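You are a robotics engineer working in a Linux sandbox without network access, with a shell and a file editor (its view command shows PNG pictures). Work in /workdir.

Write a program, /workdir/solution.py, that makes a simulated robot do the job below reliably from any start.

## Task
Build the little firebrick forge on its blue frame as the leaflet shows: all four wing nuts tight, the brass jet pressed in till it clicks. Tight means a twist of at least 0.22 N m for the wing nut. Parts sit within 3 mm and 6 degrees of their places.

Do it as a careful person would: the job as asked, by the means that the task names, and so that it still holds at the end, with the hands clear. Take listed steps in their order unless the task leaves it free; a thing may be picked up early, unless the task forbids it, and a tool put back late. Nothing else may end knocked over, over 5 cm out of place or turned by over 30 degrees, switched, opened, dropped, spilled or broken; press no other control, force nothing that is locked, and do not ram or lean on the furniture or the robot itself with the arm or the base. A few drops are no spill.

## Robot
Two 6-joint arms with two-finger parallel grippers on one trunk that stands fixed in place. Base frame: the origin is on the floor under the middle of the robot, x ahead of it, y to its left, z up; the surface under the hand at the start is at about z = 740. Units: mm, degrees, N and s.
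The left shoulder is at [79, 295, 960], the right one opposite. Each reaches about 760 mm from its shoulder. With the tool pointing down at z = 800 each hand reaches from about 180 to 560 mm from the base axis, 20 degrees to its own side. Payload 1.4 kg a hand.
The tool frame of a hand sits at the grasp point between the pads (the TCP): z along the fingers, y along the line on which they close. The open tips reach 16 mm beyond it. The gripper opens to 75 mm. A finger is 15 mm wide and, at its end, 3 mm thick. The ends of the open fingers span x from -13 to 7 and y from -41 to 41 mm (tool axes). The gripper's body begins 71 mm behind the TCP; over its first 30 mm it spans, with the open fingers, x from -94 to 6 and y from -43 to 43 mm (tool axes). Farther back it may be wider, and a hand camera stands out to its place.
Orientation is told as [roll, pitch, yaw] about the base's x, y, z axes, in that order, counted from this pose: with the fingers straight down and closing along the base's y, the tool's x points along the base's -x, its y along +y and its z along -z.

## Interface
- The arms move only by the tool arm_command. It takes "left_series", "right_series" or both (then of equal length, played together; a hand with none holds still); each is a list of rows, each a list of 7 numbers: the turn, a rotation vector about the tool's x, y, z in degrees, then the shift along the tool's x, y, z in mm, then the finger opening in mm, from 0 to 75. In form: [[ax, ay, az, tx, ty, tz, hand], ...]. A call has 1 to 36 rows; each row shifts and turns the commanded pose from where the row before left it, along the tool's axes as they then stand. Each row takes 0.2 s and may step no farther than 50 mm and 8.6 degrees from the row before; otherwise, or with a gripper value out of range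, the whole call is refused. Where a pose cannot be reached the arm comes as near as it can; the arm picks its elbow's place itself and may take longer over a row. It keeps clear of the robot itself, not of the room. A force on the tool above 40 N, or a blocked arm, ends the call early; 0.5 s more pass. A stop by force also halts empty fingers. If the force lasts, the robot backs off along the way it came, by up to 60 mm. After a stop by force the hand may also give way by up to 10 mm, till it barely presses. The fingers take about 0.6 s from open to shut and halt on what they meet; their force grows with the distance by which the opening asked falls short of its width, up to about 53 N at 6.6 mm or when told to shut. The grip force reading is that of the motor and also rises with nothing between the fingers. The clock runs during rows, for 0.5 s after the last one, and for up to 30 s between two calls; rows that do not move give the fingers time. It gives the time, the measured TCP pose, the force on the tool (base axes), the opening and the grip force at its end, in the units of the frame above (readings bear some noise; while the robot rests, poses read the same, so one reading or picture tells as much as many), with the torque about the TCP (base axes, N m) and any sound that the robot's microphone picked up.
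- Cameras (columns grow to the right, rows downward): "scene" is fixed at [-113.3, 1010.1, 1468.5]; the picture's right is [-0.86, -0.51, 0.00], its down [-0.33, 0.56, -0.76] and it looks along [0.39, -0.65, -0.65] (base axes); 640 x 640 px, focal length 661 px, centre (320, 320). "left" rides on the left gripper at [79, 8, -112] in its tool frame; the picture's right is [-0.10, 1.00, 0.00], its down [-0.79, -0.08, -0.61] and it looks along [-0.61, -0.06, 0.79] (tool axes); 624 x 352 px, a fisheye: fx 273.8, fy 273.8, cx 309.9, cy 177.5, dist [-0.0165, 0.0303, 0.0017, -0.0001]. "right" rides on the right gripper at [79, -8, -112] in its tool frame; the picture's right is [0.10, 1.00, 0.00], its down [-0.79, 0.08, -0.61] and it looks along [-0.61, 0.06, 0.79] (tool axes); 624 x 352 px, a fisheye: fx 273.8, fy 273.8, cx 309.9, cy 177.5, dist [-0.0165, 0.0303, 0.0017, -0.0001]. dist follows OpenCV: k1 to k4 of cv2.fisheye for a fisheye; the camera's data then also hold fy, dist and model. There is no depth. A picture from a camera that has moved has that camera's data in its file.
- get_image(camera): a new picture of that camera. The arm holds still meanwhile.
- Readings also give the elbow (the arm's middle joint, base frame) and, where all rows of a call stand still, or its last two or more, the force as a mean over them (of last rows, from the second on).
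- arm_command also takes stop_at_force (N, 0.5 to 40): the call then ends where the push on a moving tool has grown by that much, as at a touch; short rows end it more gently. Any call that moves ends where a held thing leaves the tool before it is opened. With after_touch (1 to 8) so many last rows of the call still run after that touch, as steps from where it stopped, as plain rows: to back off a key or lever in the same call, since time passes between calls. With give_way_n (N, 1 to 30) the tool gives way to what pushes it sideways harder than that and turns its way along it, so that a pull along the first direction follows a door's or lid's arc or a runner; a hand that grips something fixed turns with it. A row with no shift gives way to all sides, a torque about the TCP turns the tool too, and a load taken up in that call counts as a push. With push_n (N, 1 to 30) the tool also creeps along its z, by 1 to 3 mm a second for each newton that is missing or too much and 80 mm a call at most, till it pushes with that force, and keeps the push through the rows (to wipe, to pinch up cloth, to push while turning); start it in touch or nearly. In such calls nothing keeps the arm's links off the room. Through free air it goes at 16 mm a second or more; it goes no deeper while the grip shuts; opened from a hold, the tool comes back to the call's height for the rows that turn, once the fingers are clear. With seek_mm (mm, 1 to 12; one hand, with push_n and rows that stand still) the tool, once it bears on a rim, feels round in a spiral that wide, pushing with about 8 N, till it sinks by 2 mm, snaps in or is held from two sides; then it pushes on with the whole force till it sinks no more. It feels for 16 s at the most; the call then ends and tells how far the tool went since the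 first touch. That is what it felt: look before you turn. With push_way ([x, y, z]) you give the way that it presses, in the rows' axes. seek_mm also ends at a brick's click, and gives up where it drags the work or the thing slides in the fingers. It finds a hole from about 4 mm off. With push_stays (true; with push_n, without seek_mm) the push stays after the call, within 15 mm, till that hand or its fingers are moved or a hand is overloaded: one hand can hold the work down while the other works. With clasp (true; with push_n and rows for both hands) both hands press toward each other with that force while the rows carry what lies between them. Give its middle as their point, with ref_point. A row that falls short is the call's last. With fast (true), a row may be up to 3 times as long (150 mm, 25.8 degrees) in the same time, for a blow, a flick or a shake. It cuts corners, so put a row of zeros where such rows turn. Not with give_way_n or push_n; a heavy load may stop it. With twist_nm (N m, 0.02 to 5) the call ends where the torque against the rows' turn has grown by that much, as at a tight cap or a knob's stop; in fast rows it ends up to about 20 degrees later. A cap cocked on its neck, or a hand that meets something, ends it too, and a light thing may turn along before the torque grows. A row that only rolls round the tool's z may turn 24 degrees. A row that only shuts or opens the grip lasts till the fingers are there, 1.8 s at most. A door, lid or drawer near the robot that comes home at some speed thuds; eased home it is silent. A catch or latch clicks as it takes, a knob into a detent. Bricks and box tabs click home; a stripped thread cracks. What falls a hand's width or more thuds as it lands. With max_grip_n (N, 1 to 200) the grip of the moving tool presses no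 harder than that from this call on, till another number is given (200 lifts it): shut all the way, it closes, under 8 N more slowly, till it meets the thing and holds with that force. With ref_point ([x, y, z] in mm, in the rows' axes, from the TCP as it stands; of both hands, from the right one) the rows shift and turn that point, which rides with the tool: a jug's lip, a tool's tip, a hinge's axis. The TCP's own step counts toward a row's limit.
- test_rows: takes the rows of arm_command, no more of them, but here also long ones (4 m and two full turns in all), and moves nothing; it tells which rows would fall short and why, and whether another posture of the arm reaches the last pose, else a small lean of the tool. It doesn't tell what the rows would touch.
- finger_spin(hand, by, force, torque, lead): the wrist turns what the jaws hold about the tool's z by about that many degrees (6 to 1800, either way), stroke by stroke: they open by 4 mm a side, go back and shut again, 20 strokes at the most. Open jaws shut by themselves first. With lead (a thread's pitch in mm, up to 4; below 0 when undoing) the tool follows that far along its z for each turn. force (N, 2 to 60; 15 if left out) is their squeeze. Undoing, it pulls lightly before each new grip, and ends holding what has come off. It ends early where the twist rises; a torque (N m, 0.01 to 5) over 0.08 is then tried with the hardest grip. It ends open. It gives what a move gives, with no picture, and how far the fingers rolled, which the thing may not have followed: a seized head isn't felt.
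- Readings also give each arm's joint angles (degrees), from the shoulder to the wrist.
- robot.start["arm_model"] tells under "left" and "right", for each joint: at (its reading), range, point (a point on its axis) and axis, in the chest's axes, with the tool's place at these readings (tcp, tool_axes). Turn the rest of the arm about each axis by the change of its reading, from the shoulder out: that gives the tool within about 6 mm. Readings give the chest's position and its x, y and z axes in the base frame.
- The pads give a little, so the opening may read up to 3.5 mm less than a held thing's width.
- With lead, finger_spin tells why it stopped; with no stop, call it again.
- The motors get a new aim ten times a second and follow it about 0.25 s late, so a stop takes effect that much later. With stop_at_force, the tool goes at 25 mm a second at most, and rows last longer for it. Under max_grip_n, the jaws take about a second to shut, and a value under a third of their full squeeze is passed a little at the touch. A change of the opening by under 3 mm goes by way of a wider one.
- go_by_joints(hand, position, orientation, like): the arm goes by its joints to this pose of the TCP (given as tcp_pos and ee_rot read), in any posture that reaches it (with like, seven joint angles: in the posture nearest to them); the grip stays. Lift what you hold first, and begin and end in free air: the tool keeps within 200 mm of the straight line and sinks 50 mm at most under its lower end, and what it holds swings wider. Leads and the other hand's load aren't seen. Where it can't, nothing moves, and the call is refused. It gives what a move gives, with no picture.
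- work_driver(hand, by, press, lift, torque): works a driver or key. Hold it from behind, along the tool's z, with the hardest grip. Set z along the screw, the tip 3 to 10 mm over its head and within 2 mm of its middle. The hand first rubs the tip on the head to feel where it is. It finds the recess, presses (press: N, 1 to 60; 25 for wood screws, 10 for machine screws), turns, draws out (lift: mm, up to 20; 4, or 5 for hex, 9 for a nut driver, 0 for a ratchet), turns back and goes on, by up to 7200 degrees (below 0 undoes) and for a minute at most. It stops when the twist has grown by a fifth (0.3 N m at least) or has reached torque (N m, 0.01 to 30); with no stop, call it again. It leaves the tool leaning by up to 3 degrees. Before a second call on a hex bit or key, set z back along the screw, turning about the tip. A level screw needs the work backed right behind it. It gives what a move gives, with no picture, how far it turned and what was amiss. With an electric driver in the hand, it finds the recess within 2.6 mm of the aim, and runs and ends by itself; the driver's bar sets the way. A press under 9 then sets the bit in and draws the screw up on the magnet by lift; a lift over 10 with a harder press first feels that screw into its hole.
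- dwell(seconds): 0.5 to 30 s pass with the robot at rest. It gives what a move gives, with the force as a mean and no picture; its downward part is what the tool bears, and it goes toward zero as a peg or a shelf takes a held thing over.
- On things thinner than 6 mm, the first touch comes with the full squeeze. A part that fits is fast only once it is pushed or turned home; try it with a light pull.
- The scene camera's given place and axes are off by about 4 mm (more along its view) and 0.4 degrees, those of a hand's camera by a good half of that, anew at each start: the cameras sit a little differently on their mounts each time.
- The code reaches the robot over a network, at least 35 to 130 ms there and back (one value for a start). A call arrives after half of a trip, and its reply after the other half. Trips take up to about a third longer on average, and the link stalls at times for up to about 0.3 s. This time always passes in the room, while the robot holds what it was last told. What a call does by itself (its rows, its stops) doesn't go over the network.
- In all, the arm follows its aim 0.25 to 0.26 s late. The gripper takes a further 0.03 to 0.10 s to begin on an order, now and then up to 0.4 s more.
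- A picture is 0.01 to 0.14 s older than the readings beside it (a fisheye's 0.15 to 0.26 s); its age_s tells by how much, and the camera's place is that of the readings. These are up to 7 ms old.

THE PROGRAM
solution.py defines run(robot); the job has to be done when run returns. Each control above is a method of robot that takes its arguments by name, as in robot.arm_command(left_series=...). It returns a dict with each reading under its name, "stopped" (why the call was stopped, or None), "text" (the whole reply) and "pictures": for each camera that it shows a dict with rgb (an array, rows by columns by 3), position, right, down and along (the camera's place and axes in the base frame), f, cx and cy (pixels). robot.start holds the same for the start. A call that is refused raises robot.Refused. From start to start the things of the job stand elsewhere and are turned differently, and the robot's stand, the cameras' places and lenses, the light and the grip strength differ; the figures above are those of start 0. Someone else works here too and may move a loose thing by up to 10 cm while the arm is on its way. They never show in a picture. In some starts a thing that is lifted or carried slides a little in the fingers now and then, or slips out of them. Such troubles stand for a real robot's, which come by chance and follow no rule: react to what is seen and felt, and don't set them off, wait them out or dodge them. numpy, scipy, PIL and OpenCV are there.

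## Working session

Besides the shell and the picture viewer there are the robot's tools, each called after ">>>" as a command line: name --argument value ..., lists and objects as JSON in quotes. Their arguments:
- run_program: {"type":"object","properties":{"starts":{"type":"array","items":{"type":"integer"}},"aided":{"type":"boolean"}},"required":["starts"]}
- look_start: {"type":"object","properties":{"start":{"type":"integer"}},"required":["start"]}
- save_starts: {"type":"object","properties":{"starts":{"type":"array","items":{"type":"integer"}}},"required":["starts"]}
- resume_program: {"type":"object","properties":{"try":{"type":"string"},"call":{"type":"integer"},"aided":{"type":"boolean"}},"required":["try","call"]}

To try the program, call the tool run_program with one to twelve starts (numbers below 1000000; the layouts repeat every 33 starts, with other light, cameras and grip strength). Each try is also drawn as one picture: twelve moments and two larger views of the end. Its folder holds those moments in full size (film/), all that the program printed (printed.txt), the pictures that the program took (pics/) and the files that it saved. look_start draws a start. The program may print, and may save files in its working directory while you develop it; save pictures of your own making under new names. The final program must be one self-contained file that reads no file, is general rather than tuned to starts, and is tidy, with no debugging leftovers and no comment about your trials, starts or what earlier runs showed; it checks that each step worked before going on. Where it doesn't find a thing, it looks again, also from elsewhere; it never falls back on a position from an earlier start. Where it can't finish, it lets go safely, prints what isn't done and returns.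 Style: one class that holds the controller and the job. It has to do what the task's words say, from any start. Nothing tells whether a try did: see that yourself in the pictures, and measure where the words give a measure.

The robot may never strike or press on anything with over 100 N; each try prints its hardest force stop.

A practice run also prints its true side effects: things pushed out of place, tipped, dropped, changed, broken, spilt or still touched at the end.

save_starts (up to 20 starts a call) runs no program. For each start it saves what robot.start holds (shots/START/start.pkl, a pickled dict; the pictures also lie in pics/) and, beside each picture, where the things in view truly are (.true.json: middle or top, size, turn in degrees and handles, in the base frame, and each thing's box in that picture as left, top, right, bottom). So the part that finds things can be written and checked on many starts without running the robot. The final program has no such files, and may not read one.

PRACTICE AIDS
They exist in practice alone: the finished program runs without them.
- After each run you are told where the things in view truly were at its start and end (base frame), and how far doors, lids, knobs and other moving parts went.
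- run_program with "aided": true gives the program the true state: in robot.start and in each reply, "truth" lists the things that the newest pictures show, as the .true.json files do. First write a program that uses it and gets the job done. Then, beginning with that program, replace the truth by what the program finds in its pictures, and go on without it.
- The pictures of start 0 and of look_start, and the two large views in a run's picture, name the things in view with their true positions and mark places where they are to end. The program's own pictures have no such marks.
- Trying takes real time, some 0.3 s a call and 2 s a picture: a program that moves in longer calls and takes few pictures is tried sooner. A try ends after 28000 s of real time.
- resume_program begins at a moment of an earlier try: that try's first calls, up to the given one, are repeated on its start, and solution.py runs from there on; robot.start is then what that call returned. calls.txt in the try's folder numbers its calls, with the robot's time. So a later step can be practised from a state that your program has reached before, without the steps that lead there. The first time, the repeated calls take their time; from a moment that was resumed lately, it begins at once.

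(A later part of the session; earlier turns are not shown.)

```bash
cd /workdir && cat src/i_handle.py src/c_parts.py
```

```text
    # ------------------------------------------------------------ picking up and putting down

    def check_grip(self, arm):
        thing = arm.held
        if thing and arm.opening < thing.hold.least:
            arm.held = None
            self.attach(thing, None)
            thing.misses = 9
            raise Setback(f'the {thing.kind} is not in the hand')

    def check_place(self, arm, thing, pose):
        """Makes sure that a thing is at about this pose, unless the robot's trunk hides it."""
        seen = self.observe(arm, thing)
        if (not seen and (pose[0, 3] > 240 or thing.fit and thing.fit.count > 40)
                or norm((self.where(thing) - pose)[:3, 3]) > 10):
            thing.misses += 2
            raise Setback(f'the {thing.kind} is not where it was')

    def pick(self, arm, thing, tool, opening):
        """Takes a thing, with the hand at the tool pose, and lifts it."""
        hold = thing.hold = self.hold_for(thing)
        grasp = inverse(self.where(thing)) @ tool
        self.trace('PICK', thing.kind, arm.hand, tool[:3, 3], 'tilt %.0f' % (180 - lean(tool)), apply(grasp, FINGERTIP), self.posture(arm, tool)[0])
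        arm.grip = arm.opening = min(opening, 75)
        self.reach(arm, shift(z=hold.rise) @ tool)
        self.check_place(arm, thing, tool @ inverse(grasp))
        self.settle(arm, shift(z=hold.rise - 4) @ self.where(thing) @ grasp, 2.5, height=6, twist=3)
        self.glide(arm, shift(z=1) @ self.where(thing) @ grasp)
        if SHAPES[thing.kind].radius < 50 or thing.kind == 'bar':
            self.observe(arm, thing, NUDGE)
        if self.settle(arm, self.where(thing) @ grasp, 1 + SHAPES[thing.kind].radius / 50) > 7:
            self.distrust(thing)
            raise Setback(f'the hand does not get down to the {thing.kind}')
        if SHAPES[thing.kind].radius < 46:
            self.grip(arm, 0, max_grip_n=10)
        self.grip(arm, 0, max_grip_n=200)
        self.trace('  grip', arm.opening)
        if arm.opening > (40 if opening == HOLDS['nut'].wide else hold.most):
            self.distrust(thing)
            raise Setback(f'the fingers have caught the {thing.kind} badly')
        self.attach(thing, arm)
        self.square_up(thing, arm.opening)
        arm.held = thing
        self.check_grip(arm)
        self.lift(arm, hold.rise)
        self.inspect(arm, SLIP / 4)

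    def distrust(self, thing):
        """Doubts the place of a thing that a hand has fumbled; if that goes on, gives it up."""
        thing.doubt += SHOVE
        if self.whim and norm((self.where(thing) - self.where(self.frame))[:2, 3]) > 110:
            self.lose(thing)

    def square_up(self, thing, opening):
        """Allows for the closing fingers having centred a thing and turned it their way."""
        pose, pad = thing.pose, shift(*FINGERTIP)
        spin = np.cross(pose[:3, 2], pose[:3, 2] * (1, 0, 1))
        if thing.kind == 'nut':
            slant = wrap(np.degrees(np.arctan2(pose[1, 0], pose[1, 1])), 180)
            most = 2.4 * max(opening, 9) - 20 if opening < 34 else 90
            pose = pose @ turn('z', np.clip(slant, -most, most) - slant)
        elif SHAPES[thing.kind].period:
            across = pose[:3, np.abs(pose[1, :3]).argmax()]
            spin = np.arcsin(np.cross(across, EY)) * np.sign(across[1])
        pose = pad @ motion(np.r_[0, 0, 0, spin]) @ inverse(pad) @ pose
        thing.pose = shift(y=-apply(pose, SHAPES[thing.kind].centre)[1]) @ pose

    def inspect(self, arm, doubt=SLIP / 16):
        """Checks that the hand still holds its thing, and sees how."""
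        self.check_grip(arm)
        before = arm.held.pose  # dev
        self.observe(arm, arm.held, doubt)
        self.trace('  inhand', step_between(before, arm.held.pose) / (1, 1, 1, DEG, DEG, DEG))

    def aligned(self, thing, target):
        """The target pose, turned as the thing's symmetry allows to be nearest to the thing."""
        yaw = heading(inverse(target) @ self.where(thing))
        if thing.kind == 'nut' or not SHAPES[thing.kind].period:
            return target @ turn('z', yaw)
        return target @ turn('z', yaw - wrap(yaw, 180))

    def misfit(self, thing, target):
        """How far a thing is off the target, in mm and degrees, in the target's axes."""
        goal = self.aligned(thing, target)
        step = step_between(goal, self.where(thing)).reshape(2, 3) @ (inverse(target) @ goal)[:3, :3].T
        return step[0], step[1] / DEG

    def tool_for(self, arm, target, up=0.):
        return shift(z=up) @ self.aligned(arm.held, target) @ inverse(arm.held.pose)

    def landing(self, arm, target, way):
        """The best tool pose to put the held thing at the target by this way, or None."""
        tools = alike(arm.held.kind, target) @ inverse(arm.held.pose)
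        merit = self.merits(arm, tools, way, arm.opening + 4,
                            self.obstacles(arm, partner=False), -1.5, -1)
        return tools[merit.argmax()] if merit.max() > -np.inf else None

    def bring(self, arm, target, way):
        """Carries the held thing to the top of a way that leads down to the target."""
        tool = self.landing(arm, target, way)
        if tool is None:
            raise Setback(f'the {arm.held.kind} sits badly in the hand')
        self.trace('BRING', target[:3, 3], self.posture(arm, tool)[0])
        self.reach(arm, way[-1] @ tool)
        self.inspect(arm, SLIP / 4)

    def hover(self, arm, target, up, within, height=1.3):
        """Holds the thing that far above the target."""
        goal, form = self.tool_for(arm, target, up), SHAPES[arm.held.kind]
        if norm(step_between(arm.tool, goal) * (1, 1, 1, 100, 100, 100)) > 7:
            self.glide(arm, goal)
        self.settle(arm, goal, within, arm.held.pose[:3, 3], height, within / form.high[0] / DEG)

    def sink(self, arm, target, heights, force):
        """Takes the thing to these heights above the target in turn, and presses it down."""
        poses = [arm.tool] + [self.tool_for(arm, target, up) for up in heights]
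        rows = [row for start, goal in zip(poses, poses[1:])
                for row in self.straight_rows(arm, goal, 9., start=start)]
        press = self.thrust(arm, self.where(arm.held)[:3, 3], -force * EZ)
        self.play({arm: [*rows, rows[-1] + press / 2, rows[-1] + press]})
        self.inspect(arm)

    def release(self, arm, parent=None):
        """Lets the held thing go where it stands and draws the hand clear of it."""
        thing, hold, obstacles = arm.held, HOLDS[arm.held.kind], self.obstacles(arm)
        room = {slack: self.clearance(arm, hold.way @ arm.tool, arm.opening + slack, obstacles,
                                      far=4.).min() for slack in (4.5, 8, 12, 16)}
        slack = max(slack for slack in room if room[slack] > room[4.5] - .5)
        if slack < 8 or thing.kind not in BRICKS:
            self.relax(arm)
        self.attach(thing, parent)
        arm.held = None
        self.grip(arm, arm.opening + slack)
        if abs(arm.tool[2, 1]) > .5:
            self.lift(arm, 30, 6., -arm.tool[:3, 2])
        self.lift(arm, hold.rise, 10.)
        thing.doubt = spread(1.5, 1, 1.5, 1.5)
        self.trace('  released', arm.opening)

    def set_down(self, arm, spot):
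        thing = arm.held
        self.bring(arm, spot, course(25 * EZ))
        self.hover(arm, spot, 4, 3, 2.5)
        self.sink(arm, spot, [-1.5], 1.5)
        self.release(arm)
        self.observe(arm)
        self.level(thing, TABLE_Z)
        if lean(spot) > 1 or thing.fit and thing.fit.met < .6:
            self.lose(thing)
            self.search(thing.kind, self.last_seen)

    def put_aside(self, arm, *chosen, reserved=()):
        """Sets the held thing down at the chosen spot, or else at any that is free."""
        free = (self.free_spots(arm.held, stance, [arm], reserved)
                for stance in (np.eye(4), *(hold.stance for hold in FALLEN.get(arm.held.kind, ()))))
        for spot in itertools.chain(chosen, *(itertools.islice(spots, 150) for spots in free)):
            if self.landing(arm, spot, course(25 * EZ)) is not None:
                return self.set_down(arm, spot)
        raise Setback(f'no room to put the {arm.held.kind} down')

    def empty_hands(self):
        for arm in self.arms:
            if arm.held:
                self.put_aside(arm)

    def level(self, thing, z):
        """Takes in that a thing stands flat at this height, unless it is seen not to."""
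        pose = self.where(thing)
        if lean(pose) < 6 and abs(pose[2, 3] - z) < 4.5:
            step = step_between(pose, shift(*pose[:2, 3], z) @ turn('z', heading(pose)))
            information = np.diag([0, 0, 25, 1e6, 1e6, 0])
            self.unsettle(thing, spread(.1 + abs(step[2]), 3, 3, lean(pose) / 2))
            self.learn(self.gain(thing), information, information @ step)
            self.sight(self.views[-1], thing)

    def rake(self, bar):
        """Draws a bar that lies close along the trunk away from it, with the fingers aslant."""
        pose, way, plans = self.where(bar), course(16 * EZ, 24 * EX + 40 * EZ), []
        cant, yaw, tilt, along = np.mgrid[20:42:3, -90:91:180, 0:37:12, -36:37:18].reshape(4, -1)
        tools = (shift(*pose[:3, 3] + (-24, 0, 6)) @ shift(*np.outer(pose[:3, 0], along))
                 @ turn('y', cant) @ turn('z', yaw) @ turn('y', -tilt) @ DOWN @ shift(*-FINGERTIP))
        stroke = shift(244 - pose[0, 3])
        room = [(SHAPES['bar'], shift(more) @ stroke @ pose) for more in (-20, 0, 20)]
        for other in self.touching(room, bar):
            if self.where(other)[0, 3] > pose[0, 3]:
                self.park(other, room, alone=True)
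        for arm in self.arms:
            merit = sum(self.merits(arm, poses, way, 0, self.obstacles(arm, [bar], False))
                        for poses in (tools, stroke @ tools)) - cant / 8 - np.abs(along) / 8
            plans.append((merit.max(), arm, tools[merit.argmax()]))
        merit, arm, tool = max(plans, key=lambda plan: plan[0])
        self.trace('RAKE', pose[:2, 3], arm.hand, merit, 'tilt %.0f' % (180 - lean(tool)), self.posture(arm, tool)[0])
        if merit == -np.inf:
            return
        arm.grip = arm.opening = 0
        self.reach(arm, way[-1] @ tool)
        self.check_place(arm, bar, pose)
        self.glide(arm, shift(z=16) @ tool)
        self.glide(arm, tool)
        self.settle(arm, tool, 3)
        rows = self.straight_rows(arm, stroke @ tool, 7.)
        self.play({arm: rows + self.thrust(arm, apply(tool, FINGERTIP), 3 * EX - 1.5 * EZ)})
        drawn = max(apply(arm.tool, FINGERTIP)[0] + 19 - pose[0, 3], 0)
        self.put(bar, shift(drawn) @ pose, 2 * SHOVE)
        self.lift(arm, HOLDS['bar'].rise)
        self.trace('  raked', drawn)
        self.check_place(arm, bar, self.where(bar))
        self.trace('  now', self.where(bar)[:2, 3])

    def park(self, thing, reserved=(), wanted=None, alone=False):
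        """Moves a thing to a free spot, if it can; wanted tells each arm's holds to be allowed.

        A fallen thing is turned toward upright on the way. Unless it is to be moved alone, what
        keeps the hands off it is moved first.
        """
        if self.by_the_trunk(thing):
            self.rake(thing)
        hold, usual = self.hold_for(thing), HOLDS[thing.kind]
        wanted = wanted or dict.fromkeys(self.arms, (usual.merits > -2) | (hold is not usual))
        forge = [body for body in reserved if body[0] is FORGE][-1:]
        searches = [(self.pickups, hold.width + 14), (self.askew, hold.wide)][:1 + (hold is usual)]
        for stance, (search, opening) in itertools.product(hold.goals, searches):
            found = {arm: search(arm, thing) for arm in self.arms}
            for arm in sorted(self.arms, key=lambda arm: -(found[arm][0] + hold.merits).max()):
                merit, tools = found[arm]
                merit[merit < (-30 if alone else -999)] = -np.inf
                taker = arm if wanted[arm].any() else self.other(arm)
                for spot in itertools.islice(self.free_spots(thing, stance, {arm, taker}, reserved),
                                             (24 if hold is usual else 60) * int(merit.max() > -np.inf)):
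                    total = merit + hold.merits + self.options(
                        arm, hold, spot @ hold.headings, hold.way, 14 if hold is usual else 6,
                        [thing], merit > -np.inf)[0]
                    after = spot if thing.kind == 'jet' else spot @ inverse(stance)
                    if total.max() > -np.inf and -np.inf < self.options(
                            taker, usual, after @ usual.headings, usual.way, 20, [thing],
                            wanted[taker], forge)[0].max():
                        self.trace('PARK', thing.kind, spot[:2, 3], total.max(), lean(self.where(thing)), '->', lean(spot))
                        self.pick(arm, thing, tools[total.argmax()], opening)
                        self.put_aside(arm, spot, reserved=reserved)
                        return True
        return not alone and self.free_up(thing, reserved) and self.park(thing, reserved, wanted, True)

    def free_up(self, thing, reserved):
        """Parks what is in the way of the best hold on a thing. Tells whether anything was moved."""
        hold, movable = self.hold_for(thing), set(self.loose()) - set(self.of_kind('pipe'))
        plans = [((merit + hold.merits).max(), arm, tools[(merit + hold.merits).argmax()])
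                 for arm in self.arms for merit, tools in (self.pickups(arm, thing, but=movable),
                                                           self.askew(arm, thing, movable))]
        merit, arm, tool = max(plans, key=lambda plan: plan[0])
        return merit > -np.inf and self.clear(hold.way @ tool, hold.wide, thing, reserved)

    def clear(self, tools, opening, but, reserved=()):
        """Parks what a hand would touch at these poses. Tells whether anything was moved."""
        room = [body for tool in tools
                for body in [*self.hand_bodies(tool, opening), (CAMERA_ARM, tool)]]
        return any([self.park(other, [*room, *reserved], alone=True)
                    for other in self.touching(room, but) if other.kind != 'pipe'])

    def loose(self, *kinds):
        """The parts, of these kinds or of all, that are not built in."""
        return [thing for thing in self.of_kind(*kinds or HOLDS) if thing not in self.built]

    def plan_fetch(self, kind, target, way, but=()):
        """The best merit, arm, part and tool pose for a place, and the holds that suit the place."""
        hold, plans, wanted = HOLDS[kind], [(-np.inf, None, None, None)], {}
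        astray = [part for part in self.loose(kind) if norm((self.where(part) - target)[:3, 3]) < 40]
        for arm in self.arms:
            there = hold.merits + self.options(arm, hold, alike(kind, target), way, 4,
                                               [*but, *astray])[0]
            wanted[arm] = there > -np.inf
            for thing in astray or self.loose(kind):
                if self.hold_for(thing) is hold or kind == 'jet':
                    merit, tools = self.pickups(arm, thing, wanted[arm], but, hold=hold)
                    merit += there + self.whim * self.dice.normal(size=len(merit))
                    plans.append((merit.max(), arm, thing, tools[merit.argmax()]))
        return *max(plans, key=lambda plan: plan[0]), wanted

    def make_way(self, kind, target, way, wanted):
        """Moves a part that cannot be fetched as it lies, or else what hinders the hand at its place."""
        parts = sorted(self.loose(kind), key=lambda thing: self.where(thing)[0, 3])
        if np.any([*wanted.values()]) and any(self.park(part, wanted=wanted) for part in parts):
            return True
        hold = HOLDS[kind]
        merit, _, part, tool, _ = self.plan_fetch(kind, target, way, self.loose())
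        if merit == -np.inf:
            return False
        there = way[:, None] @ alike(kind, target) @ inverse(self.where(part)) @ tool
        return self.clear([*hold.way @ tool, *there.reshape(-1, 4, 4)], hold.width + 14, part)

    def fetch(self, kind, target, way):
        """Gets a loose part of this kind into a hand that can put it at the target."""
        for arm in self.arms:
            if arm.held and arm.held.kind == kind:
                return arm
        self.empty_hands()
        for _ in range(7):
            merit, arm, thing, tool, wanted = self.plan_fetch(kind, target, way)
            self.trace('FETCH', kind, merit, [int(wanted[arm].sum()) for arm in self.arms])
            if merit > -np.inf:
                self.pick(arm, thing, tool, HOLDS[kind].width + 14)
                return arm
            if not self.make_way(kind, target, way, wanted):
                break
        raise Setback(f'no way to bring a {kind} to its place')


# ---------------------------------------------------------------- the parts

# A tone is brightness, redness and blueness: logarithms, taken against the table's wood.
# A colour is how common it is, how much it scatters, and its tones from shade to full light.
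COLOURS = {
    'wood': (4, 1, [(-1, .02, 0), (0, 0, 0), (.3, -.01, 0)]),
    'pale': (1, 1, [(-.4, -.07, .06), (.1, -.09, .09), (.9, -.16, .18), (.6, -.19, .25)]),
    'orange': (1, 1.1, [(-.7, .19, -.07), (-.3, .15, 0), (.3, .07, .07), (.75, .03, .11)]),
    'blue': (1, 2, [(-1.2, -.4, .45), (-.2, -.42, .48), (.3, -.42, .48)]),
    'grey': (1, 1.1, [(-.8, -.06, .13), (-.1, -.13, .24), (.3, -.17, .29), (.9, -.19, .3)]),
    'red': (1, 3, [(-1.8, .68, 0), (0, .56, .15)]),
    'brass': (1, 2.2, [(-1, .22, -.75), (-.45, .12, -.6), (0, .05, -.42), (.7, -.06, -.35)]),
    'teak': (2, 1, [(-.6, .11, -.1), (-.1, .07, -.04), (.2, .06, -.04)]),
    'black': (1, 1.5, [(-2, 0, .1), (-1.2, .02, .08), (-.75, -.08, .2)]),
}
TABLE_Z, TABLE_DEPTH, TABLE_LENGTH = 740., 710., 1310.
PLATE_TOP, BAR_TOP, STUD_TOP = 20., 151., 164.
STUDS = [(x, y) for y in (55., -55.) for x in (82., -82.)]
WING = [(7, 0), (17.9, 12), (18.7, 14.6), (17.4, 17.1), (14.7, 17.8), (12.4, 16.5), (5.8, 9)]
WING_CUTS = np.array([(0, 5, 7), (9, 5.8, 15.2), (13, 9.3, 18.3), (17.1, 13.3, 17.4)])

# period: the turn after which a shape looks the same; heights: where its colour is looked for.
SHAPES = {
    'frame': shape(('blue', block((-95.2, 95.2), (-90.1, 90.1), (15.6, PLATE_TOP))
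                    + block((76, 78.7), (-85.6, 85.6), (PLATE_TOP, 26.5))
                    + block((-78.7, -76), (-85.6, 85.6), (PLATE_TOP, 26.5))
                    + block((-77.5, 77.5), (84.2, 86.6), (PLATE_TOP, 38.8))),
                   ('grey', [lathe((3.9, PLATE_TOP), (3.9, STUD_TOP), x=x, y=y)[0]
                             for x, y in STUDS]),
                   spacing=2., period=360, heights=(18, 35), weight=19),
    'leaflet': shape(('pale', block((-2.6, 154), (-211, 211), (0, 266.8), ((151.1, 154), (-211, 211)))),
                     outline=[[(0, -211.3, 4.7), (151, -211.3, 266.8), (151, 211.3, 266.8),
                               (0, 211.3, 4.7), (0, -211.3, 4.7)]], spacing=4., period=360),
    'flat': shape(('pale', cuboid(150.2, 55.3, 32)),
                  spacing=1.5, period=180, heights=(10, 30), weight=1.6),
    'bored': shape(('pale', cuboid(150.2, 55.4, 32)), marks=[circle(15.3, 32)],
                   spacing=1.5, period=180, heights=(10, 30), weight=1.5),
    'long': shape(('orange', cuboid(165, 38, 57)),
                  spacing=1.5, period=180, heights=(8, 54), weight=2.1),
    'short': shape(('orange', cuboid(70, 38, 56)),
                   spacing=1.5, period=180, heights=(8, 53), weight=.9),
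    'bar': shape(('grey', cuboid(194.6, 24.7, 10)), marks=[circle(5, 10, 82), circle(5, 10, -82)],
                 spacing=1.5, period=180, heights=(7,), weight=3.6),
    'bell': shape(('red', lathe((14.8, 0), (14.8, 21), (24.9, 36), (24.9, 50.2))),
                  marks=[circle(21.9, 50.2)], period=0, heights=(10, 46), weight=.5),
    'nozzle': shape(('grey', lathe((12.2, 0), (14.5, 2.5), (14.5, 23.6), (21, 23.6), (21, 27.7),
                                   (15.1, 27.7), (15.1, 46))),
                    outline=[circle(12.2, 0), circle(21, 23.6), circle(21, 27.7),
                             circle(15.1, 27.7), circle(15.1, 46), circle(11.6, 46)],
                    period=0, heights=(10, 26, 43), weight=1.),
    'pipe': shape(('black', lathe((10.5, 0), (10.5, 85))), marks=[circle(7.7, 85)],
                  period=0, heights=(8, 42, 77), weight=1.),
    'rest': shape(('teak', cuboid(110, 49.6, 12) + lathe((9, 12), (9, 28), x=-30)
                   + lathe((9, 12), (9, 28), x=30)), period=180, heights=(10,)),
    'jet': shape(('brass', lathe((1.2, 0), (3, 3.8), (3, 12.8), (6.9, 12.8), (7.4, 13.6),
                                 (7.4, 29.6), (6.9, 30.4), (3.6, 30.4), (4.3, 34.4), (4.3, 38.8),
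                                 (3.4, 43.8))),
                 outline=[circle(1.2, 0), circle(6.9, 12.8), circle(6.9, 30.4), circle(3.6, 30.4),
                          circle(3.4, 43.8)],
                 spacing=.7, period=0, heights=(6, 21, 38), weight=.3),
    'nut': shape(('grey', lathe((7.1, 0), (7.1, 9.1)) + [
        block(s * a[1:], (-1.6, 1.6), (a[0], b[0]), top=(s * b[1:], (-1.6, 1.6)))[0]
        for s in (1, -1) for a, b in zip(WING_CUTS, WING_CUTS[1:])]),
        outline=[circle(7.1, 0), circle(7.1, 9.1), circle(4.1, 9.1)]
        + [[(s * x, y, z) for x, z in WING] for s in (1, -1) for y in (1.6, -1.6)],
        spacing=.7, period=180, heights=(7.5, 14.5), weight=.15),
}
COUNTS = {kind: {'flat': 5, 'long': 2, 'bar': 2, 'nut': 4}.get(kind, 1) for kind in SHAPES}


def place(kind, x, y, z, depth, *entry, gap=0.):
    """A place in the frame's axes. A part comes in by the corners of entry, the last one first,
    and goes depth deep between guides, onto a stud or into a socket. A brick is set down gap
    beside its place, to leave room for a finger, and is then pushed home. Slack is how far off
    the part may seem, along and across, when it is let go."""
    slack = (1.2 + bool(depth), 2.8 if gap else 1.3) if kind in BRICKS else (4.5, 4.5)
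    return Record(kind=kind, pose=shift(x, y, z) @ turn('z', 90 * (kind == 'long')), depth=depth,
                  entry=np.array(entry or [(0, 0, depth + 18)]), gap=gap, slack=np.array(slack),
                  done=False, tight=False)


def places(far):
    """The places in the leaflet's order; far is the side of the frame that is away from the robot."""
    return [place('flat', 0, 55, 20, 7, (0, -4, 13), (0, -42, 15)),
            place('flat', 0, 0, 20, 7, (0, -3, 14), (0, -3, 42), gap=-11),
            place('flat', 0, -55.5, 20, 7, (0, -3, 14), (0, -13, 42), gap=-11),
            place('long', 56.4, 0, 52, 0, (0, 0, 7), (-16, 0, 16)),
            place('long', -56.4, 0, 52, 0, (0, 0, 7), (16, 0, 16), (20, 0, 66)),
            place('short', 0, 63.5, 52, 57),
            place('flat', 0, 55.5 * far, 109, 0, (0, 0, 9), (0, -41 * far, 14)),
            place('bored', 0, 0, 109, 0, (0, 0, 9), (0, 0, 42), gap=-14 * far),
            place('flat', 0, -55.5 * far, 109, 0, (0, 0, 9), (0, -27 * far, 14), gap=-14 * far),
            place('bar', 0, 55 * far, 141, 23), place('bar', 0, -55 * far, 141, 23),
            *[place('nut', x, y, 157.5, 5.9) for x, y in STUDS],
            place('nozzle', 0, 0, 117.3, 23.7), place('pipe', 0, 0, 143, 20),
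            place('bell', 0, 0, 210, 18), place('jet', 0, 0, 247.3, 12.8)]


BRICKS = ('flat', 'bored', 'long', 'short')
TIGHT = .52     # N m, with a margin for the joints' friction
RESTS_ON = {'nozzle': 'bored', 'pipe': 'nozzle', 'bell': 'pipe', 'jet': 'bell'}
FORGE = shape(('blue', cuboid(200, 180, 170) + lathe((25, 170), (25, 290))), spacing=3.)

# Sections of a finger in the tool's axes: z, far x, near x, inner y, outer y.
FINGER = np.array([(-64, -94, 8, 2.8, 26), (-53, -94, 8, 2.8, 26), (-35.3, -54, 7.3, 2.8, 16.8),
                   (-12.3, -30.3, 6.8, .7, 7.7), (.7, -18, 6.5, -.1, 5.5), (16.5, -4.9, 6.2, 0, 2.9)])


def finger(side):
    cuts = FINGER * (1, 1, 1, side, side)
    solids = [block(a[1:3], a[3:], (a[0], b[0]), top=(b[1:3], b[3:]))[0]
              for a, b in zip(cuts, cuts[1:])]
    z, far, near, inner, outer = cuts[2:].T
    return shape(('black', solids), outline=[[*zip(far, inner, z), (near[-1], 0, z[-1]),
                                              *np.c_[near, outer, z][::-1]]])


FINGERS = {side: finger(side) for side in (1, -1)}
PALM = shape(('black', block((-96, 12), (-45, 45), (-90, -62)) + lathe((30, -200), (30, -90), x=-44)),
             spacing=3.)
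CAMERA_ARM = shape(('black', block((-16, 72), (-12, 12), (-127, -117))
                    + block((72, 97), (-19, 19), (-133, -109))), spacing=3.)
ARM_LINKS = [shape(('black', solids), spacing=10.) for solids in (
    lathe((45, -90), (45, 300)),
    block((-45, 280), (-40, 40), (-35, 100)),
    block((-35, 95), (-40, 40), (-110, 35)))]
CAMERA = {'left': motion([79.3, 7.6, -111.3, *np.radians([-28.44, -31.38, 91.78])]),
          'right': motion([79.3, -7.6, -111.3, *np.radians([-30.56, -27.72, 81.11])])}
# The trunk, with the margin that the robot keeps off it.
TRUNK = shape(('black', block((-110, 176), (-464, 464), (770, 859)) + lathe((70, 848), (90, 1500), x=-20)
               + [lathe((42, 848), (60, 1020), x=60, y=y)[0] for y in (300, -300)]), spacing=30.)
SLAB = shape(('wood', block((-2e3, 2e3), (-2e3, 2e3), (-2e3, 0))), spacing=1e3)

FINGERTIP = np.array([.6, 0, 16.5])


def holds(width, rise, heights, tilts, alongs=(0,), every=180, deepest=99.):
    """Ways to hold a part: where the fingertips are on it, and how the hand leans."""
    height, tilt, along = np.array(list(itertools.product(heights, tilts, alongs)), float).T
    poses = (shift(along + np.minimum(.135 * (tilt - 15), deepest), 0,
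                   height + 5.6 * np.abs(np.sin(tilt * DEG)))
             @ turn('y', -tilt) @ DOWN @ shift(*-FINGERTIP))
    return Record(width=width, least=width - 5, most=width + 4, wide=min(3.3 * width, 75),
                  rise=rise, way=course(rise * EZ), stance=np.eye(4), goals=[np.eye(4)],
                  poses=poses, headings=turn('z', np.arange(0, 360, every)),
                  merits=-((tilt - 15) / 22) ** 2 - (along / 25) ** 2 - (height - heights[0]) / 4)


def tipped(kind, axis, angle):
    """The pose of a part that is tipped about one of its axes and rests on the origin."""
    form = SHAPES[kind]
    pose = turn(axis, angle) @ turn('z', 90 * (kind == 'nut')) @ shift(*-form.centre)
    return shift(z=-apply(pose, np.vstack([form.hull, form.edges[:, :3]]))[:, 2].min()) @ pose


def fallen(kind, axis, angle, goals, width, height, alongs=(0,)):
    """Ways to hold a part that lies tipped by an angle. Let go at one of the goal angles, it falls
    upright or nearer to it."""
    hold = holds(width, 34, (height,), range(-33, 55, 7), alongs)
    hold.stance, hold.least, hold.most, hold.wide = tipped(kind, axis, angle), 5, 72, min(4 * width, 75)
    hold.goals = [tipped(kind, axis, goal) for goal in (*goals, angle)]
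    spot = shift(np.mean(alongs))
    hold.poses = np.vstack([inverse(hold.stance) @ spot @ T @ inverse(spot) @ hold.poses
                            for T in hold.headings])
    hold.merits, hold.headings = np.tile(hold.merits / 3, 2), hold.headings[:1]
    return hold


def alike(kind, target):
    """All poses of a part that do as well as the target pose; on a stud, a nut may stand any way."""
    on_stud = kind == 'nut' and target[2, 3] > TABLE_Z + BAR_TOP
    return target @ HOLDS['stud' if on_stud else kind].headings


BRICK_TILTS, BRICK_SPOTS = range(-26, 65, 9), (-64, -48, -36, -24, -12, 0, 16, 32)
ROUND_TILTS = (-27, -18, -9, 0, 10, 20, 28, 36, 44, 52, 60, 68)
HOLDS = {
    'flat': holds(55, 30, (16, 22.5), BRICK_TILTS, BRICK_SPOTS),
    'bored': holds(55, 30, (16,), BRICK_TILTS, BRICK_SPOTS),
    'long': holds(38, 34, (35, 43), BRICK_TILTS, BRICK_SPOTS),
    'short': holds(38, 32, (36, 42), BRICK_TILTS, (-22, -11, 0, 12)),
    'bar': holds(24.7, 26, (3.2,), range(-24, 41, 8), (0, -14, -28)),
    'nut': holds(14, 32, (2.8,), (-26, -18, -11, -4, 4, 14, 22, 30, 38, 45, 50, 53.5)),
    'wings': holds(50, 28, (4.5,), (6, 14, 22, 30, 40), every=7.5),
    'push': holds(0, 34, (-12,), BRICK_TILTS, (5, -22, 28)),
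    'stud': holds(8, 46, (132,), ROUND_TILTS, every=20),
    'nozzle': holds(30, 32, (33.5,), ROUND_TILTS, every=20),
    'pipe': holds(21, 46, (55,), ROUND_TILTS, every=20),
    'bell': holds(49.8, 34, (33,), ROUND_TILTS, every=20),
    'jet': holds(15, 44, (20,), (*ROUND_TILTS, 76), every=20, deepest=2.9),
}
FALLEN = {
    'flat': [fallen('flat', 'x', 90, (22, 40), 32, 38, (-40, -20, 0, 20, 40))],
    'bored': [fallen('bored', 'x', 90, (22, 40), 32, 38, (-30, 30))],
    'long': [fallen('long', 'x', 90, (21, 26), 57, 24, (-40, -20, 0, 20, 40))],
    'short': [fallen('short', 'x', 90, (21, 26), 56, 24), fallen('short', 'y', 90, (0, 25), 38, 45)],
    'nut': [fallen('nut', 'y', 90, (15, 30), 37, 1.7, (6,)),
            fallen('nut', 'y', 123, (43, 65), 37, 1.7, (5,))],
    'nozzle': [fallen('nozzle', 'y', 73, (0, 12), 42, 13, (2,)),
               fallen('nozzle', 'y', 108, (12, 20, 60), 42, 13, (2,)),
               fallen('nozzle', 'y', 180, (95, 108), 42, 13)],
    'pipe': [fallen('pipe', 'y', 90, (0,), 21, 3, (10, 25))],
    'bell': [fallen('bell', 'y', 74, (0, 10), 49.8, 17, (17,)),
             fallen('bell', 'y', 180, (95, 115), 29.6, 34)],
    'jet': [fallen('jet', 'y', -90, (), 15, 1.9)],
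}
```

```bash
cd /workdir && sed -n 112,190p src/j_job.py; cat src/g_move.py src/h_plan.py
```

```text
            trim = np.clip(trim - .6 * (off[:2] - probe), -6, 6)
            yaw = np.clip(yaw - .6 * spin[2], -2, 2)
            if 1.5 < off[2] < place.depth - 2 and norm(off[:2]) < 4.5:
                if place.kind == 'short':
                    aim = middle @ shift(*.3 * trim) @ turn('z', yaw)
                off, spin = self.peck(arm, place, aim, [-2], 3)
            ends = np.abs(off) + half * DEG * np.abs(spin[[0, 2, 1]]) * (0, .6, 1)
            if ends[2] < min(.6 * place.depth or 4.5, 4.5) and all(
                    ends[:2] < place.slack + attempt / 12):
                return
            wild += norm(off[:2]) > 12 or norm(spin[:2]) > 8
            if wild > 3:
                break
        raise Setback(f'the {place.kind} does not go into its place')

    def centre(self, arm, place):
        """Uses the play of a burner part in its socket to bring it over the frame's middle."""
        trim = np.zeros(2)
        for gain in (.2, .6, .6, .6, .6):
            off = (inverse(self.where(self.frame)) @ self.where(arm.held))[:2, 3]
            if norm(off) < 1:
                return
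            trim = np.clip(trim - gain * off, -3, 3)
            self.peck(arm, place, shift(*trim) @ place.pose, [4, -1], 1.5)

    def click_in(self, arm, place):
        """Presses the jet in till it snaps, gripping it higher in case the fingers are in the way."""
        jet = arm.held
        for force in (5, 7, 10, 13):
            if force > 5 and not self.clicked:
                self.relax(arm)
                self.attach(jet, self.support('jet'))
                self.grip(arm, 28)
                self.glide(arm, shift(z=3) @ arm.tool)
                self.grip(arm, 0)
                self.attach(jet, arm)
            if not self.clicked:
                self.peck(arm, place, inverse(self.where(self.frame)) @ self.target(place), [-1], force)
        if not self.clicked:
            raise Setback('the jet does not click')

    def fit(self, place):
        """Fetches the part for a place and puts it there."""
        way = course(*place.entry @ self.where(self.frame)[:3, :3].T)
        arm = self.fetch(place.kind, self.target(place), way)
        part, self.clicked = arm.held, False
        self.jog(place.kind)
        self.bring(arm, self.target(place), way)
        self.checkpoint('held ' + place.kind)
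        for corner in place.entry[::-1] if len(place.entry) > 1 else ():
            self.hover(arm, self.target(place, corner), 0, 2.5, 4)
        self.seat(arm, place)
        if place.kind in ('nozzle', 'pipe'):
            self.centre(arm, place)
        if place.kind == 'jet':
            self.click_in(arm, place)
        self.release(arm, self.support(place.kind))
        self.jog(place.kind)
        for brick in self.layer(place) if place.kind in BRICKS else ():
            brick.doubt += NUDGE
        self.observe(arm)
        off, spin = self.misfit(part, self.target(place))
        self.trace('PUT', place.kind, off, spin, part.fit and part.fit.met)
        if abs(off[2]) > 4.5 or norm(spin[:2]) > 8:
            raise Setback(f'the {place.kind} did not stay in its place')
        self.level(part, self.target(place)[2, 3])
        if place.kind == 'bar':
            self.put(part, place.pose, spread(.5, .1, .1, .4), self.frame)
        self.built[part] = place

    def push(self, brick, axis):
        """Pushes a brick home along an axis of the frame with the back of a finger, if it can."""
        hold, wall = HOLDS['push'], brick.kind == 'long'
        half, top = SHAPES[brick.kind].high[[axis - wall, 2]]
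        sign, length = -np.sign(self.stray(brick)[axis]), abs(self.stray(brick)[axis])
        inward = sign * self.where(self.frame)[:3, axis]
        row = sorted(self.layer(self.built[brick]), key=lambda other: sign * other.pose[1, 3])
        row = row[row.index(brick):] if axis and not wall else [brick]
        way = course(-(length + 7) * inward, -(length + 7) * inward + hold.rise * EZ)

    # ------------------------------------------------------------ planning ways

    def posture(self, arm, tools):
        """The joint readings at which the tool truly has these poses, and their spare range."""
        q, spare = backward(arm.base, inverse(self.foot(arm)) @ tools)
        q = q - arm.errors[OFFSET]
        return q, np.minimum(spare, np.minimum(q - JOINT_LOW, JOINT_HIGH - q).min(-1) + 2)

    def tool_at(self, arm, q):
        return self.foot(arm) @ forward(arm.base, q + arm.errors[OFFSET])

    def obstacles(self, arm, but=(), partner=True):
        table = self.table
        room = [(TRUNK, np.eye(4)), (SLAB, shift(z=TABLE_Z)),
                (SLAB, shift(y=table.right + 8) @ turn('x', -90)),
                (SLAB, shift(table.back) @ turn('y', -90))]
        return (room + partner * self.arm_bodies(self.other(arm))
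                + [(SHAPES[t.kind], self.where(t)) for t in self.things
                   if t is not arm.held and t not in but])

    def clearance(self, arm, tools, opening, obstacles, load=None, far=15.):
        """For each tool pose, how far the arm and its load (shape, pose in hand) keep off."""
        links = link_poses(arm.base, backward(arm.base, tools)[0])[1:4]
        palm, *fingers = self.hand_bodies(tools, opening)
        bodies = ([(*finger, 0) for finger in fingers] + [(*palm, 3), (CAMERA_ARM, tools, 2)]
                  + [(*link, 5) for link in zip(ARM_LINKS[1:], links[1:])])
        if load:
            bodies.append((load[0], tools @ load[1], 0))
        least = np.full(len(tools), far)
        for form, poses, extra in bodies:
            middles = apply(poses, form.centre[None])[:, 0]
            for other, pose in obstacles:
                near = (least > -8) & (norm(middles - apply(pose, other.centre))
                                       < form.radius + other.radius + far)
                if near.any():
                    least[near] = np.minimum(
                        least[near], gaps(form, poses[near], other, pose, far + extra) - extra)
        return least

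    def route(self, arm, goal, partner=True):
        """Postures that lead to the goal pose with nothing in the way, or None."""
        obstacles = self.obstacles(arm, partner=partner)
        load = arm.held and (SHAPES[arm.held.kind], arm.held.pose)

        def room(q):
            return self.clearance(arm, self.tool_at(arm, q), arm.opening, obstacles, load, 20.)

        ends = np.array([arm.tool, goal])
        nodes = self.posture(arm, ends)[0]
        tight = room(nodes)
        stops = [tool_pose(arm.base, q[0], reach, z, tilt, q[5]) for q in nodes for reach, z, tilt
                 in ((420, 930, 10), (270, 990, 0), (430, 1040, 25), (330, 1110, 30))]
        for (end, q), up in itertools.product(zip(ends, nodes), (30, 65, 105, 145, 190)):
            pivot = shift(*end[:3, 3]) @ turn('z', q[0])
            raised = shift(z=up) @ pivot @ turn('y', np.arange(0, -50, -7)) @ inverse(pivot) @ end
            stops.append(raised[(self.posture(arm, raised)[1] > 1).argmax()])
        q, spare = self.posture(arm, np.array(stops))
        nodes = np.vstack([nodes, q[(spare > 0) & (room(q) > min(tight.min() - 2, 4))]])
        lengths = np.abs((nodes[:, None] - nodes) * (1.3, 1.5, 1.2, .5, 1, 1)).max(2) + 12
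        costs, checked = lengths.copy(), set()
        while True:
            way = cheapest_way(costs)
            if way is None:
                return None
            legs = set(zip(way, way[1:])) - checked
            if not legs:
                return nodes[way]
            i, j = max(legs, key=lambda leg: (leg[1] == 1, leg[0] == 0))
            q = np.linspace(nodes[i], nodes[j], int(lengths[i, j] / 3))
            free, off = room(q), np.abs(q[:, None] - nodes[:2]).max(2)
            liked, needed = (np.minimum((tight - 2 + off * slope).min(1), most)
                             for slope, most in ((.5, 16), (.05, 4)))
            costs[i, j] += np.inf if any(free < needed) else max(0, *(liked - free)) ** 2
            checked.add((i, j))

    # ------------------------------------------------------------ moving

    def order(self, arm, q):
        """The joint angles to command for a posture, allowing for the weight that bends the arm."""
        load = self.load_torques(arm, q)
        return (q - load / STIFFNESS
                - arm.errors[GIVE] * (own_weight_torques(arm.base, q) + load))

    def play(self, orders, **options):
        """Sends rows of joint angles for one arm or both. Tells whether they ran to their end."""
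        present = {arm: backward(arm.base, arm.aim)[0] for arm in orders}
        lead = max(len(line(arm.aim, forward(arm.base, orders[arm][0]), 25.)) for arm in orders)
        orders = {arm: [*np.linspace(present[arm], rows[0], lead + 1)[1:-1], *rows]
                  for arm, rows in orders.items()}
        count = max(len(rows) for rows in orders.values())
        for part in np.array_split(np.arange(count), -(-count // 36)):
            series = {}
            for arm, rows in orders.items():
                poses = [arm.aim, *forward(arm.base, np.take(rows, part, 0, mode='clip'))]
                steps = [step_between(A, B) for A, B in zip(poses, poses[1:])]
                series[arm.hand + '_series'] = [
                    np.r_[step[3:] / DEG, step[:3], arm.grip].round(5).tolist() for step in steps]
                arm.aim = poses[-1]
            reply = self.robot.arm_command(**series, **options)
            self.take_readings(reply)
            self.listen(reply)
            if reply['stopped']:
                self.trace('stop', reply['stopped'])
                for arm in orders:
                    arm.aim = forward(arm.base, arm.q)
                    self.anchor(arm)
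                    self.check_grip(arm)
                return False
        return True

    def listen(self, reply):
        """Notes the snap of the jet going home, and the pop of its coming out again."""
        sound = str(reply.get('heard'))
        if sound.rfind('snap') != sound.rfind('pop'):
            self.clicked = sound.rfind('snap') > sound.rfind('pop')

    def rows(self, arm, path, pace, least=2, start=None):
        """Rows that lead from the present command, or from start, through these postures."""
        orders = np.array([self.order(arm, q) for q in path])
        if start is None:
            start = backward(arm.base, arm.aim)[0]
        return eased(orders + np.linspace(start - orders[0], 0, len(path)), pace, least)

    def rows_along(self, arm, way, pace):
        rows = [None]
        for a, b in zip(way, way[1:]):
            rows += list(self.rows(arm, np.linspace(a, b, 16), pace, start=rows[-1]))
        return rows[1:]

    def travel(self, goals):
        """Takes one arm or both through free air to their goal poses."""
        ways = {arm: self.route(arm, goal, len(goals) == 1) for arm, goal in goals.items()}
        if any(way is None for way in ways.values()):
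            raise Setback('no free way')
        if not self.play({arm: self.rows_along(arm, way, 45) for arm, way in ways.items()}):
            raise Setback(self.reply['stopped'])
        for arm in goals:
            self.check_command(arm)

    def check_command(self, arm):
        """In free air, more strain than friction explains means that a row has fallen short."""
        if (np.abs(self.strain(arm)) > FRICTION + .8).any():
            self.trace('  excess', self.strain(arm))
            self.anchor(arm)
            self.trace('  then', self.strain(arm))

    def anchor(self, arm):
        """Makes sure that the robot's commanded pose is the one that is kept here."""
        R = arm.aim @ DOWN
        angles = np.arctan2(R[2, 1], R[2, 2]), -np.arcsin(R[2, 0]), np.arctan2(R[1, 0], R[0, 0])
        try:
            reply = self.robot.go_by_joints(
                hand=arm.hand, position=R[:3, 3].tolist(), orientation=np.degrees(angles).tolist(),
                like=self.reply[arm.hand + '_joint angles'])
        except self.robot.Refused as refusal:
            self.trace('  anchor refused', refusal)
            reply = self.robot.dwell(seconds=.5)
        self.take_readings(reply)

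    @staticmethod
    def home(arm):
        return tool_pose(arm.base, 12 + 24 * arm.side, 225, 990)

    def reach(self, arm, goal):
        """Takes a hand to the goal, with the other one out of the way."""
        idle = self.other(arm)
        if norm((idle.tool - self.home(idle))[:3, 3]) > 30:
            self.travel({idle: self.home(idle)})
        self.travel({arm: goal})

    def straight_rows(self, arm, goal, pace=14., least=2, start=None):
        """Rows for a straight move, each joint led by as much as its friction holds it back."""
        start = arm.tool if start is None else start
        path, spare = self.posture(arm, np.array([start, *line(start, goal)]))
        if spare[-1] < min(spare[0] - .5, -2):
            raise Setback('the place is out of reach')
        orders = np.array([self.order(arm, q) for q in path])
        return eased(orders, pace, least) + .9 * np.clip(path[-1] - path[0], -FRICTION, FRICTION)

    def glide(self, arm, goal, pace=14.):
        return self.play({arm: self.straight_rows(arm, goal, pace)})

    def lift(self, arm, height, pace=14., way=EZ):
        """Raises a hand by that much, or as far as it can."""
        poses = shift(*np.outer(way, np.linspace(height, 0, 12))) @ arm.tool
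        spare = self.posture(arm, poses)[1]
        self.glide(arm, poses[(spare >= min(spare[-1], -1)).argmax()], pace)

    @staticmethod
    def thrust(arm, point, force):
        """What has to be added to the joints' command for a force at a point."""
        return joint_torques(arm.base, arm.q, point, force) / STIFFNESS

    def relax(self, arm):
        self.play({arm: [arm.q + arm.lag / 2, arm.q]})

    def settle(self, arm, goal, within, point=FINGERTIP, height=1.3, twist=1.5):
        """Corrects the command till a point of the tool is where it is at the goal pose.

        The last bit is left to the wrist, whose joints move in the smallest jerks.
        """
        for count in range(7):
            miss = apply(goal, point) - apply(arm.tool, point)
            spin = (arm.tool[:3, :3] @ step_between(arm.tool, goal)[3:])[2] / DEG
            loose = 1 + count / 6
            if max(norm(miss[:2]) / within, abs(miss[2]) / height, abs(spin) / twist) < loose:
                break
            if abs(miss[2]) > height * loose or norm(miss[:2]) > 3:
                change = .8 * np.diff(self.posture(arm, np.array([arm.tool, goal]))[0], axis=0)[0]
            else:
                level = shift(*apply(arm.tool, point))
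                J = adjoint(inverse(level) @ arm.tool) @ jacobian(arm.base, arm.q)
                J = J[[0, 1, 5], 3:] * [[1 / within], [1 / within], [1 / DEG / twist]]
                change = np.r_[0, 0, 0, 1.1 * np.linalg.solve(
                    J.T @ J + .2 * np.eye(3), J.T @ np.r_[miss[:2] / within, spin / twist])]
            strain = self.strain(arm)
            lead = .7 * np.clip(2 * change, -FRICTION, FRICTION)
            wanted = change + np.where((lead - strain) * change > .05, lead, strain)
            change = np.clip(wanted, -.6 - 1.5 * FRICTION, .6 + 1.5 * FRICTION) - strain
            if np.abs(change).max() < .02:
                break
            self.play({arm: [arm.q + arm.lag + change]})
        self.trace('  settle', count, miss, spin)
        return norm(apply(goal, point) - apply(arm.tool, point))

    def grip(self, arm, opening, **options):
        arm.grip = float(np.clip(opening, 0, 75))
        self.play({arm: [arm.q + arm.lag]}, **options)

    def look(self, arm):
        """Takes a picture with a hand's camera."""
        picture = self.robot.get_image(camera=arm.hand)['pictures'][arm.hand]
        self.views = self.views[-23:] + [self.make_view(arm, picture)]
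        return self.views[-1]

    def observe(self, arm, moved=None, doubt=SHOVE):
        """Looks, and tells whether a thing that may have moved by about the doubt was seen."""
        if moved:
            moved.doubt += doubt
        self.sight_all(self.look(arm))
        return bool(moved and moved.fit and moved.fit.good)

    def survey(self):
        """Looks over the table with both hands and finds everything on it."""
        self.things, self.views = [], []
        for pair in SURVEY:
            self.travel({arm: tool_pose(arm.base, bearing, reach, 990, tilt,
                                        roll + self.dice.uniform(-20, 20) * min(self.whim, 1))
                         for arm, (bearing, reach, tilt, roll) in zip(self.arms, pair)})
            for arm in self.arms:
                self.sight_fingers(self.look(arm))
        if not self.find_frame():
            raise Setback('the frame is not to be seen')
        self.find_table()
        self.find_leaflet()
        for kind in SHAPES:
            self.find(kind, self.views, self.whole_table())
            if kind == 'bar':
                for view in self.revisit(self.views):
                    self.sight_all(view)
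        self.surveyed = True

    def look_at(self, spot, size):
        """Looks with a free hand, from somewhere near, at an area of that size around a spot."""
        points, plans = spot + circle(size, 0)[:-1:8], []
        bodies = [(TRUNK, np.eye(4), 0.), *((SHAPES[t.kind], self.where(t), -1.) for t in self.things)]
        for arm in self.arms:
            bearing = np.degrees(np.arctan2(*(spot - arm.base)[1::-1]))
            choices = self.dice.uniform((bearing - 25, 260, 830, 0, -70),
                                        (bearing + 25, 600, 1020, 45, 70), (150, 5))
            tools = np.array([tool_pose(arm.base, *choice) for choice in choices])
            tools = tools[(self.posture(arm, tools)[1] > 4) & (arm.held is None)]
            tools = tools[self.clearance(arm, tools, 75, self.obstacles(arm, partner=False),
                                         far=30.) > 29]
            for tool in tools:
                back = inverse(tool @ CAMERA[arm.hand])
                local = apply(back, points)
                hand = [(*body, 2.) for body in self.hand_bodies(tool, 75)]
                shown = (in_picture(self.views[0].lens, project(self.views[0].lens, local))
                         & ~hidden(local, [(form, back @ T, grow) for form, T, grow in bodies + hand]))
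                plans.append((shown.mean() / max(norm(local).mean(), 230), arm, tool))
        for _, arm, tool in sorted(plans, key=lambda plan: -plan[0])[:1]:
            arm.grip = arm.opening = 75
            self.reach(arm, tool)
            self.observe(arm)

    def search(self, kind, last):
        """Looks for a missing thing around where it was last, and then all over the table."""
        spots = self.whole_table()[35:-50:55, 45:-20:55].reshape(-1, 3)
        near = np.r_[last[:2], TABLE_Z] + np.vstack([np.zeros((2, 3)), circle(90, 0)[:-1:14]])
        for count, spot in enumerate([*near, *spots[np.argsort(norm(spots - last))]]):
            if not self.missing(kind):
                return
            self.trace('SEARCH', kind, spot)
            self.look_at(spot + 10 * EZ, 60)
            if count:
                self.find_fallen(kind, self.views[-min(count + 1, 4):],
                                 grid(*(spot[:2, None] + (-220, 220))), max(.68 - count / 30, .54))
        if self.missing(kind):
            raise Setback(f'a {kind} is not to be found')

    # ------------------------------------------------------------ choosing holds

    def merits(self, arm, tools, way, opening, obstacles, least=1.5, leeway=1.):
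        """How good each tool pose is to come down to by this way; -inf if it won't do."""
        stack = way[:, None] @ tools
        q, spare = self.posture(arm, stack)
        spare, room = spare.min(0), np.full(len(tools), 9.)
        for poses in [*stack, shift(z=30) @ stack[-1], shift(z=60) @ stack[-1]]:
            live = (spare > leeway) & (room > least)
            if live.any():
                room[live] = np.minimum(room[live], self.clearance(arm, poses[live], opening,
                                                                   obstacles, far=9.))
        merit = (room + .3 * np.minimum(spare, 12)
                 - (q[0, :, 4] / 35) ** 2 - (q[0, :, 5] / 110) ** 2)
        return np.where((spare > leeway) & (room > least), merit, -np.inf)

    def options(self, arm, hold, poses, way, slack, but=(), wanted=True, more=()):
        """For each way to hold a part, the merit and the tool pose at the best of these poses."""
        tools = poses[:, None] @ hold.poses
        wanted = np.broadcast_to(wanted, tools.shape[:2])
        merit = np.full(tools.shape[:2], -np.inf)
        merit[wanted] = self.merits(arm, tools[wanted], way, hold.width + slack,
                                    [*self.obstacles(arm, but, partner=False), *more])
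        return merit.max(0), tools[merit.argmax(0), np.arange(len(hold.poses))]

    def hold_for(self, thing):
        """The ways to hold a part as it lies."""
        return max([HOLDS[thing.kind], *FALLEN.get(thing.kind, ())],
                   key=lambda hold: hold.stance[2, :3] @ self.where(thing)[2, :3])

    def pickups(self, arm, thing, wanted=True, but=(), more=(), hold=None):
        hold, pose = hold or self.hold_for(thing), self.where(thing)
        return self.options(arm, hold, pose @ hold.headings, hold.way, 14, [thing, *but], wanted,
                            [*more, *[(SHAPES[thing.kind], pose)] * int(lean(pose) > 15)])

    def graspable(self, thing, **surroundings):
        return any(self.pickups(arm, thing, **surroundings)[0].max() > -np.inf for arm in self.arms)

    def touching(self, bodies, but=None):
        """The loose parts that come near any of these shapes at their poses."""
        return [thing for thing in self.loose() if thing is not but and any(
            gaps(form, pose[None], SHAPES[thing.kind], self.where(thing), 6.)[0] < 5
            for form, pose in bodies)]

    def askew(self, arm, thing, but=()):
        """Like pickups, for a thing that the closing fingers have to turn their way."""
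        hold, form, pose = self.hold_for(thing), SHAPES[thing.kind], self.where(thing)
        square = pose @ hold.headings[:2, None, None] @ hold.poses
        tips = apply(square, FINGERTIP[None]) if form.radius > 45 else apply(pose, form.centre[None])
        pivots = shift(*np.moveaxis(tips[..., 0, :], -1, 0))
        angles = np.array([10, 20, 28, 35, 42]) if form.radius > 45 else np.arange(10, 91, 10)
        angles = np.r_[angles, -angles][:, None]
        turns = pivots @ turn('z', angles + np.zeros(square.shape[:3])) @ inverse(pivots)
        tools = (turns @ square).reshape(-1, len(hold.poses), 4, 4)
        obstacles = self.obstacles(arm, [thing, *but], partner=False)
        merit = self.merits(arm, tools.reshape(-1, 4, 4), hold.way, hold.wide,
                            obstacles + [(form, pose)])
        live = np.flatnonzero(merit > -np.inf)
        for other in obstacles[2:]:
            merit[live[gaps(form, turns.reshape(-1, 4, 4)[live] @ pose, *other, 3.) < 2]] -= 50
        merit = (merit.reshape(turns.shape[:3]) - np.abs(angles) / 5).reshape(tools.shape[:2])
        return merit.max(0), tools[merit.argmax(0), np.arange(len(hold.poses))]

    def free_spots(self, thing, stance, arms, reserved):
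        """Free poses on the table for a thing in a stance, those that suit these arms best first."""
        form = SHAPES[thing.kind]
        x, y, yaw = np.mgrid[self.table.front + 30:640:25, -520:600:25,
                             0:360 if lean(stance) else form.period or 1:30].reshape(3, -1)
        poses = shift(x, y, TABLE_Z) @ turn('z', yaw) @ stance
        cost = (norm(poses[:, :2, 3] - self.where(thing)[:2, 3]) / 250
                + self.dice.uniform(0, 60, len(poses)) * bool(lean(stance)))
        for arm in arms:
            out = poses[:, :2, 3] - arm.base[:2]
            radial = np.abs((unit(out) * poses[:, :2, 0]).sum(1))
            cost += ((norm(out) - 350) / 90) ** 2 - radial * bool(form.period)
        corners = apply(poses, form.hull[:8])
        cost[(self.table_margin(corners).min(1) < 15) | (corners[..., 0].min(1) < 195)] = np.inf
        cost[y < self.table.right + 100] = np.inf
        others = [(SHAPES[t.kind], self.where(t)) for t in self.things if t is not thing]
        for other, pose in [*others, *reserved, (FORGE, self.where(self.frame))]:
            live = np.flatnonzero(cost < 12)
            room = gaps(form, poses[live], other, pose, 70.)
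            cost[live] += np.where(room < 20, np.inf, (70 - room) / 70 * other.high[2] / 80)
        while cost.min() < 12:
            best = cost.argmin()
            yield poses[best]
            cost[np.hypot(x - x[best], y - y[best]) + np.abs(yaw - yaw[best]) < 45] = np.inf

    def by_the_trunk(self, thing):
        """Whether the thing is a bar that lies so close along the trunk that it must be raked."""
        pose = self.where(thing)
        return (thing.kind == 'bar' and pose[0, 3] < 240 and abs(pose[0, 0]) < .7
                and not self.graspable(thing, but=self.things))

    def choose_site(self):
        """Where to build so that both hands reach: the pose, and the things that are in the way."""
        start = self.where(self.frame)
        yaw = heading(start) - np.clip(wrap(heading(start), 90), -26, 26)
        farthest = 400 + 25 * np.sin(yaw * DEG) ** 2
        nearest = 400 if any(map(self.by_the_trunk, self.things)) else max(self.table.front + 100, 350)
        x, y = np.mgrid[nearest:farthest + 21:10, -40:81:10].reshape(2, -1)
        sites = shift(x, y, TABLE_Z) @ turn('z', yaw)
        cost = (norm(sites[:, :2, 3] - start[:2, 3]) / 300 + (y / 60) ** 4
                + (np.maximum(x - farthest + 20, 0) / 35) ** 2)
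        sweeps = np.array([[start @ motion(step_between(start, site) * part)
                            for part in np.linspace(.15, 1, 7)] for site in sites])
        blocked = {}
        for thing in self.things:
            if thing is not self.frame:
                room = gaps(FORGE, sweeps.reshape(-1, 4, 4), SHAPES[thing.kind],
                            self.where(thing), 40.).reshape(len(sites), -1)
                blocked[thing] = room.min(1) < 9
                fixed = thing.kind in ('rest', 'pipe', 'leaflet')
                cost += blocked[thing] * (100 if fixed else 1) + fixed * (40 - room[:, -1]) / 20
        best = cost.argmin()
        return sweeps[best], [thing for thing in blocked if blocked[thing][best]]

    def stud_holds(self, site):
        """For each hand a tool pose, in the frame's axes, on one of two opposite studs."""
        hold, start, found = HOLDS['stud'], self.where(self.frame), {}
        for arm, stud in itertools.product(self.arms, STUDS):
            tools = ((shift(*stud) @ hold.headings)[:, None] @ hold.poses).reshape(-1, 4, 4)
            merit = np.tile(hold.merits, len(hold.headings))
            for pose in (start, site):
                obstacles = self.obstacles(arm, [self.frame], False) + [(SHAPES['frame'], pose)]
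                merit = merit + self.merits(arm, pose @ tools, hold.way, 36, obstacles)
            found[arm, stud] = merit.max(), tools[merit.argmax()]
        pairs = [{arm: found[arm, (arm.side * x, arm.side * y)] for arm in self.arms}
                 for x, y in STUDS if apply(site, np.array([x, y, 0]))[1] > site[1, 3]]
        best = max(pairs, key=lambda pair: sum(merit for merit, _ in pair.values()))
        if min(merit for merit, _ in best.values()) == -np.inf:
            raise Setback('the frame is out of reach')
        return {arm: tool for arm, (_, tool) in best.items()}
```

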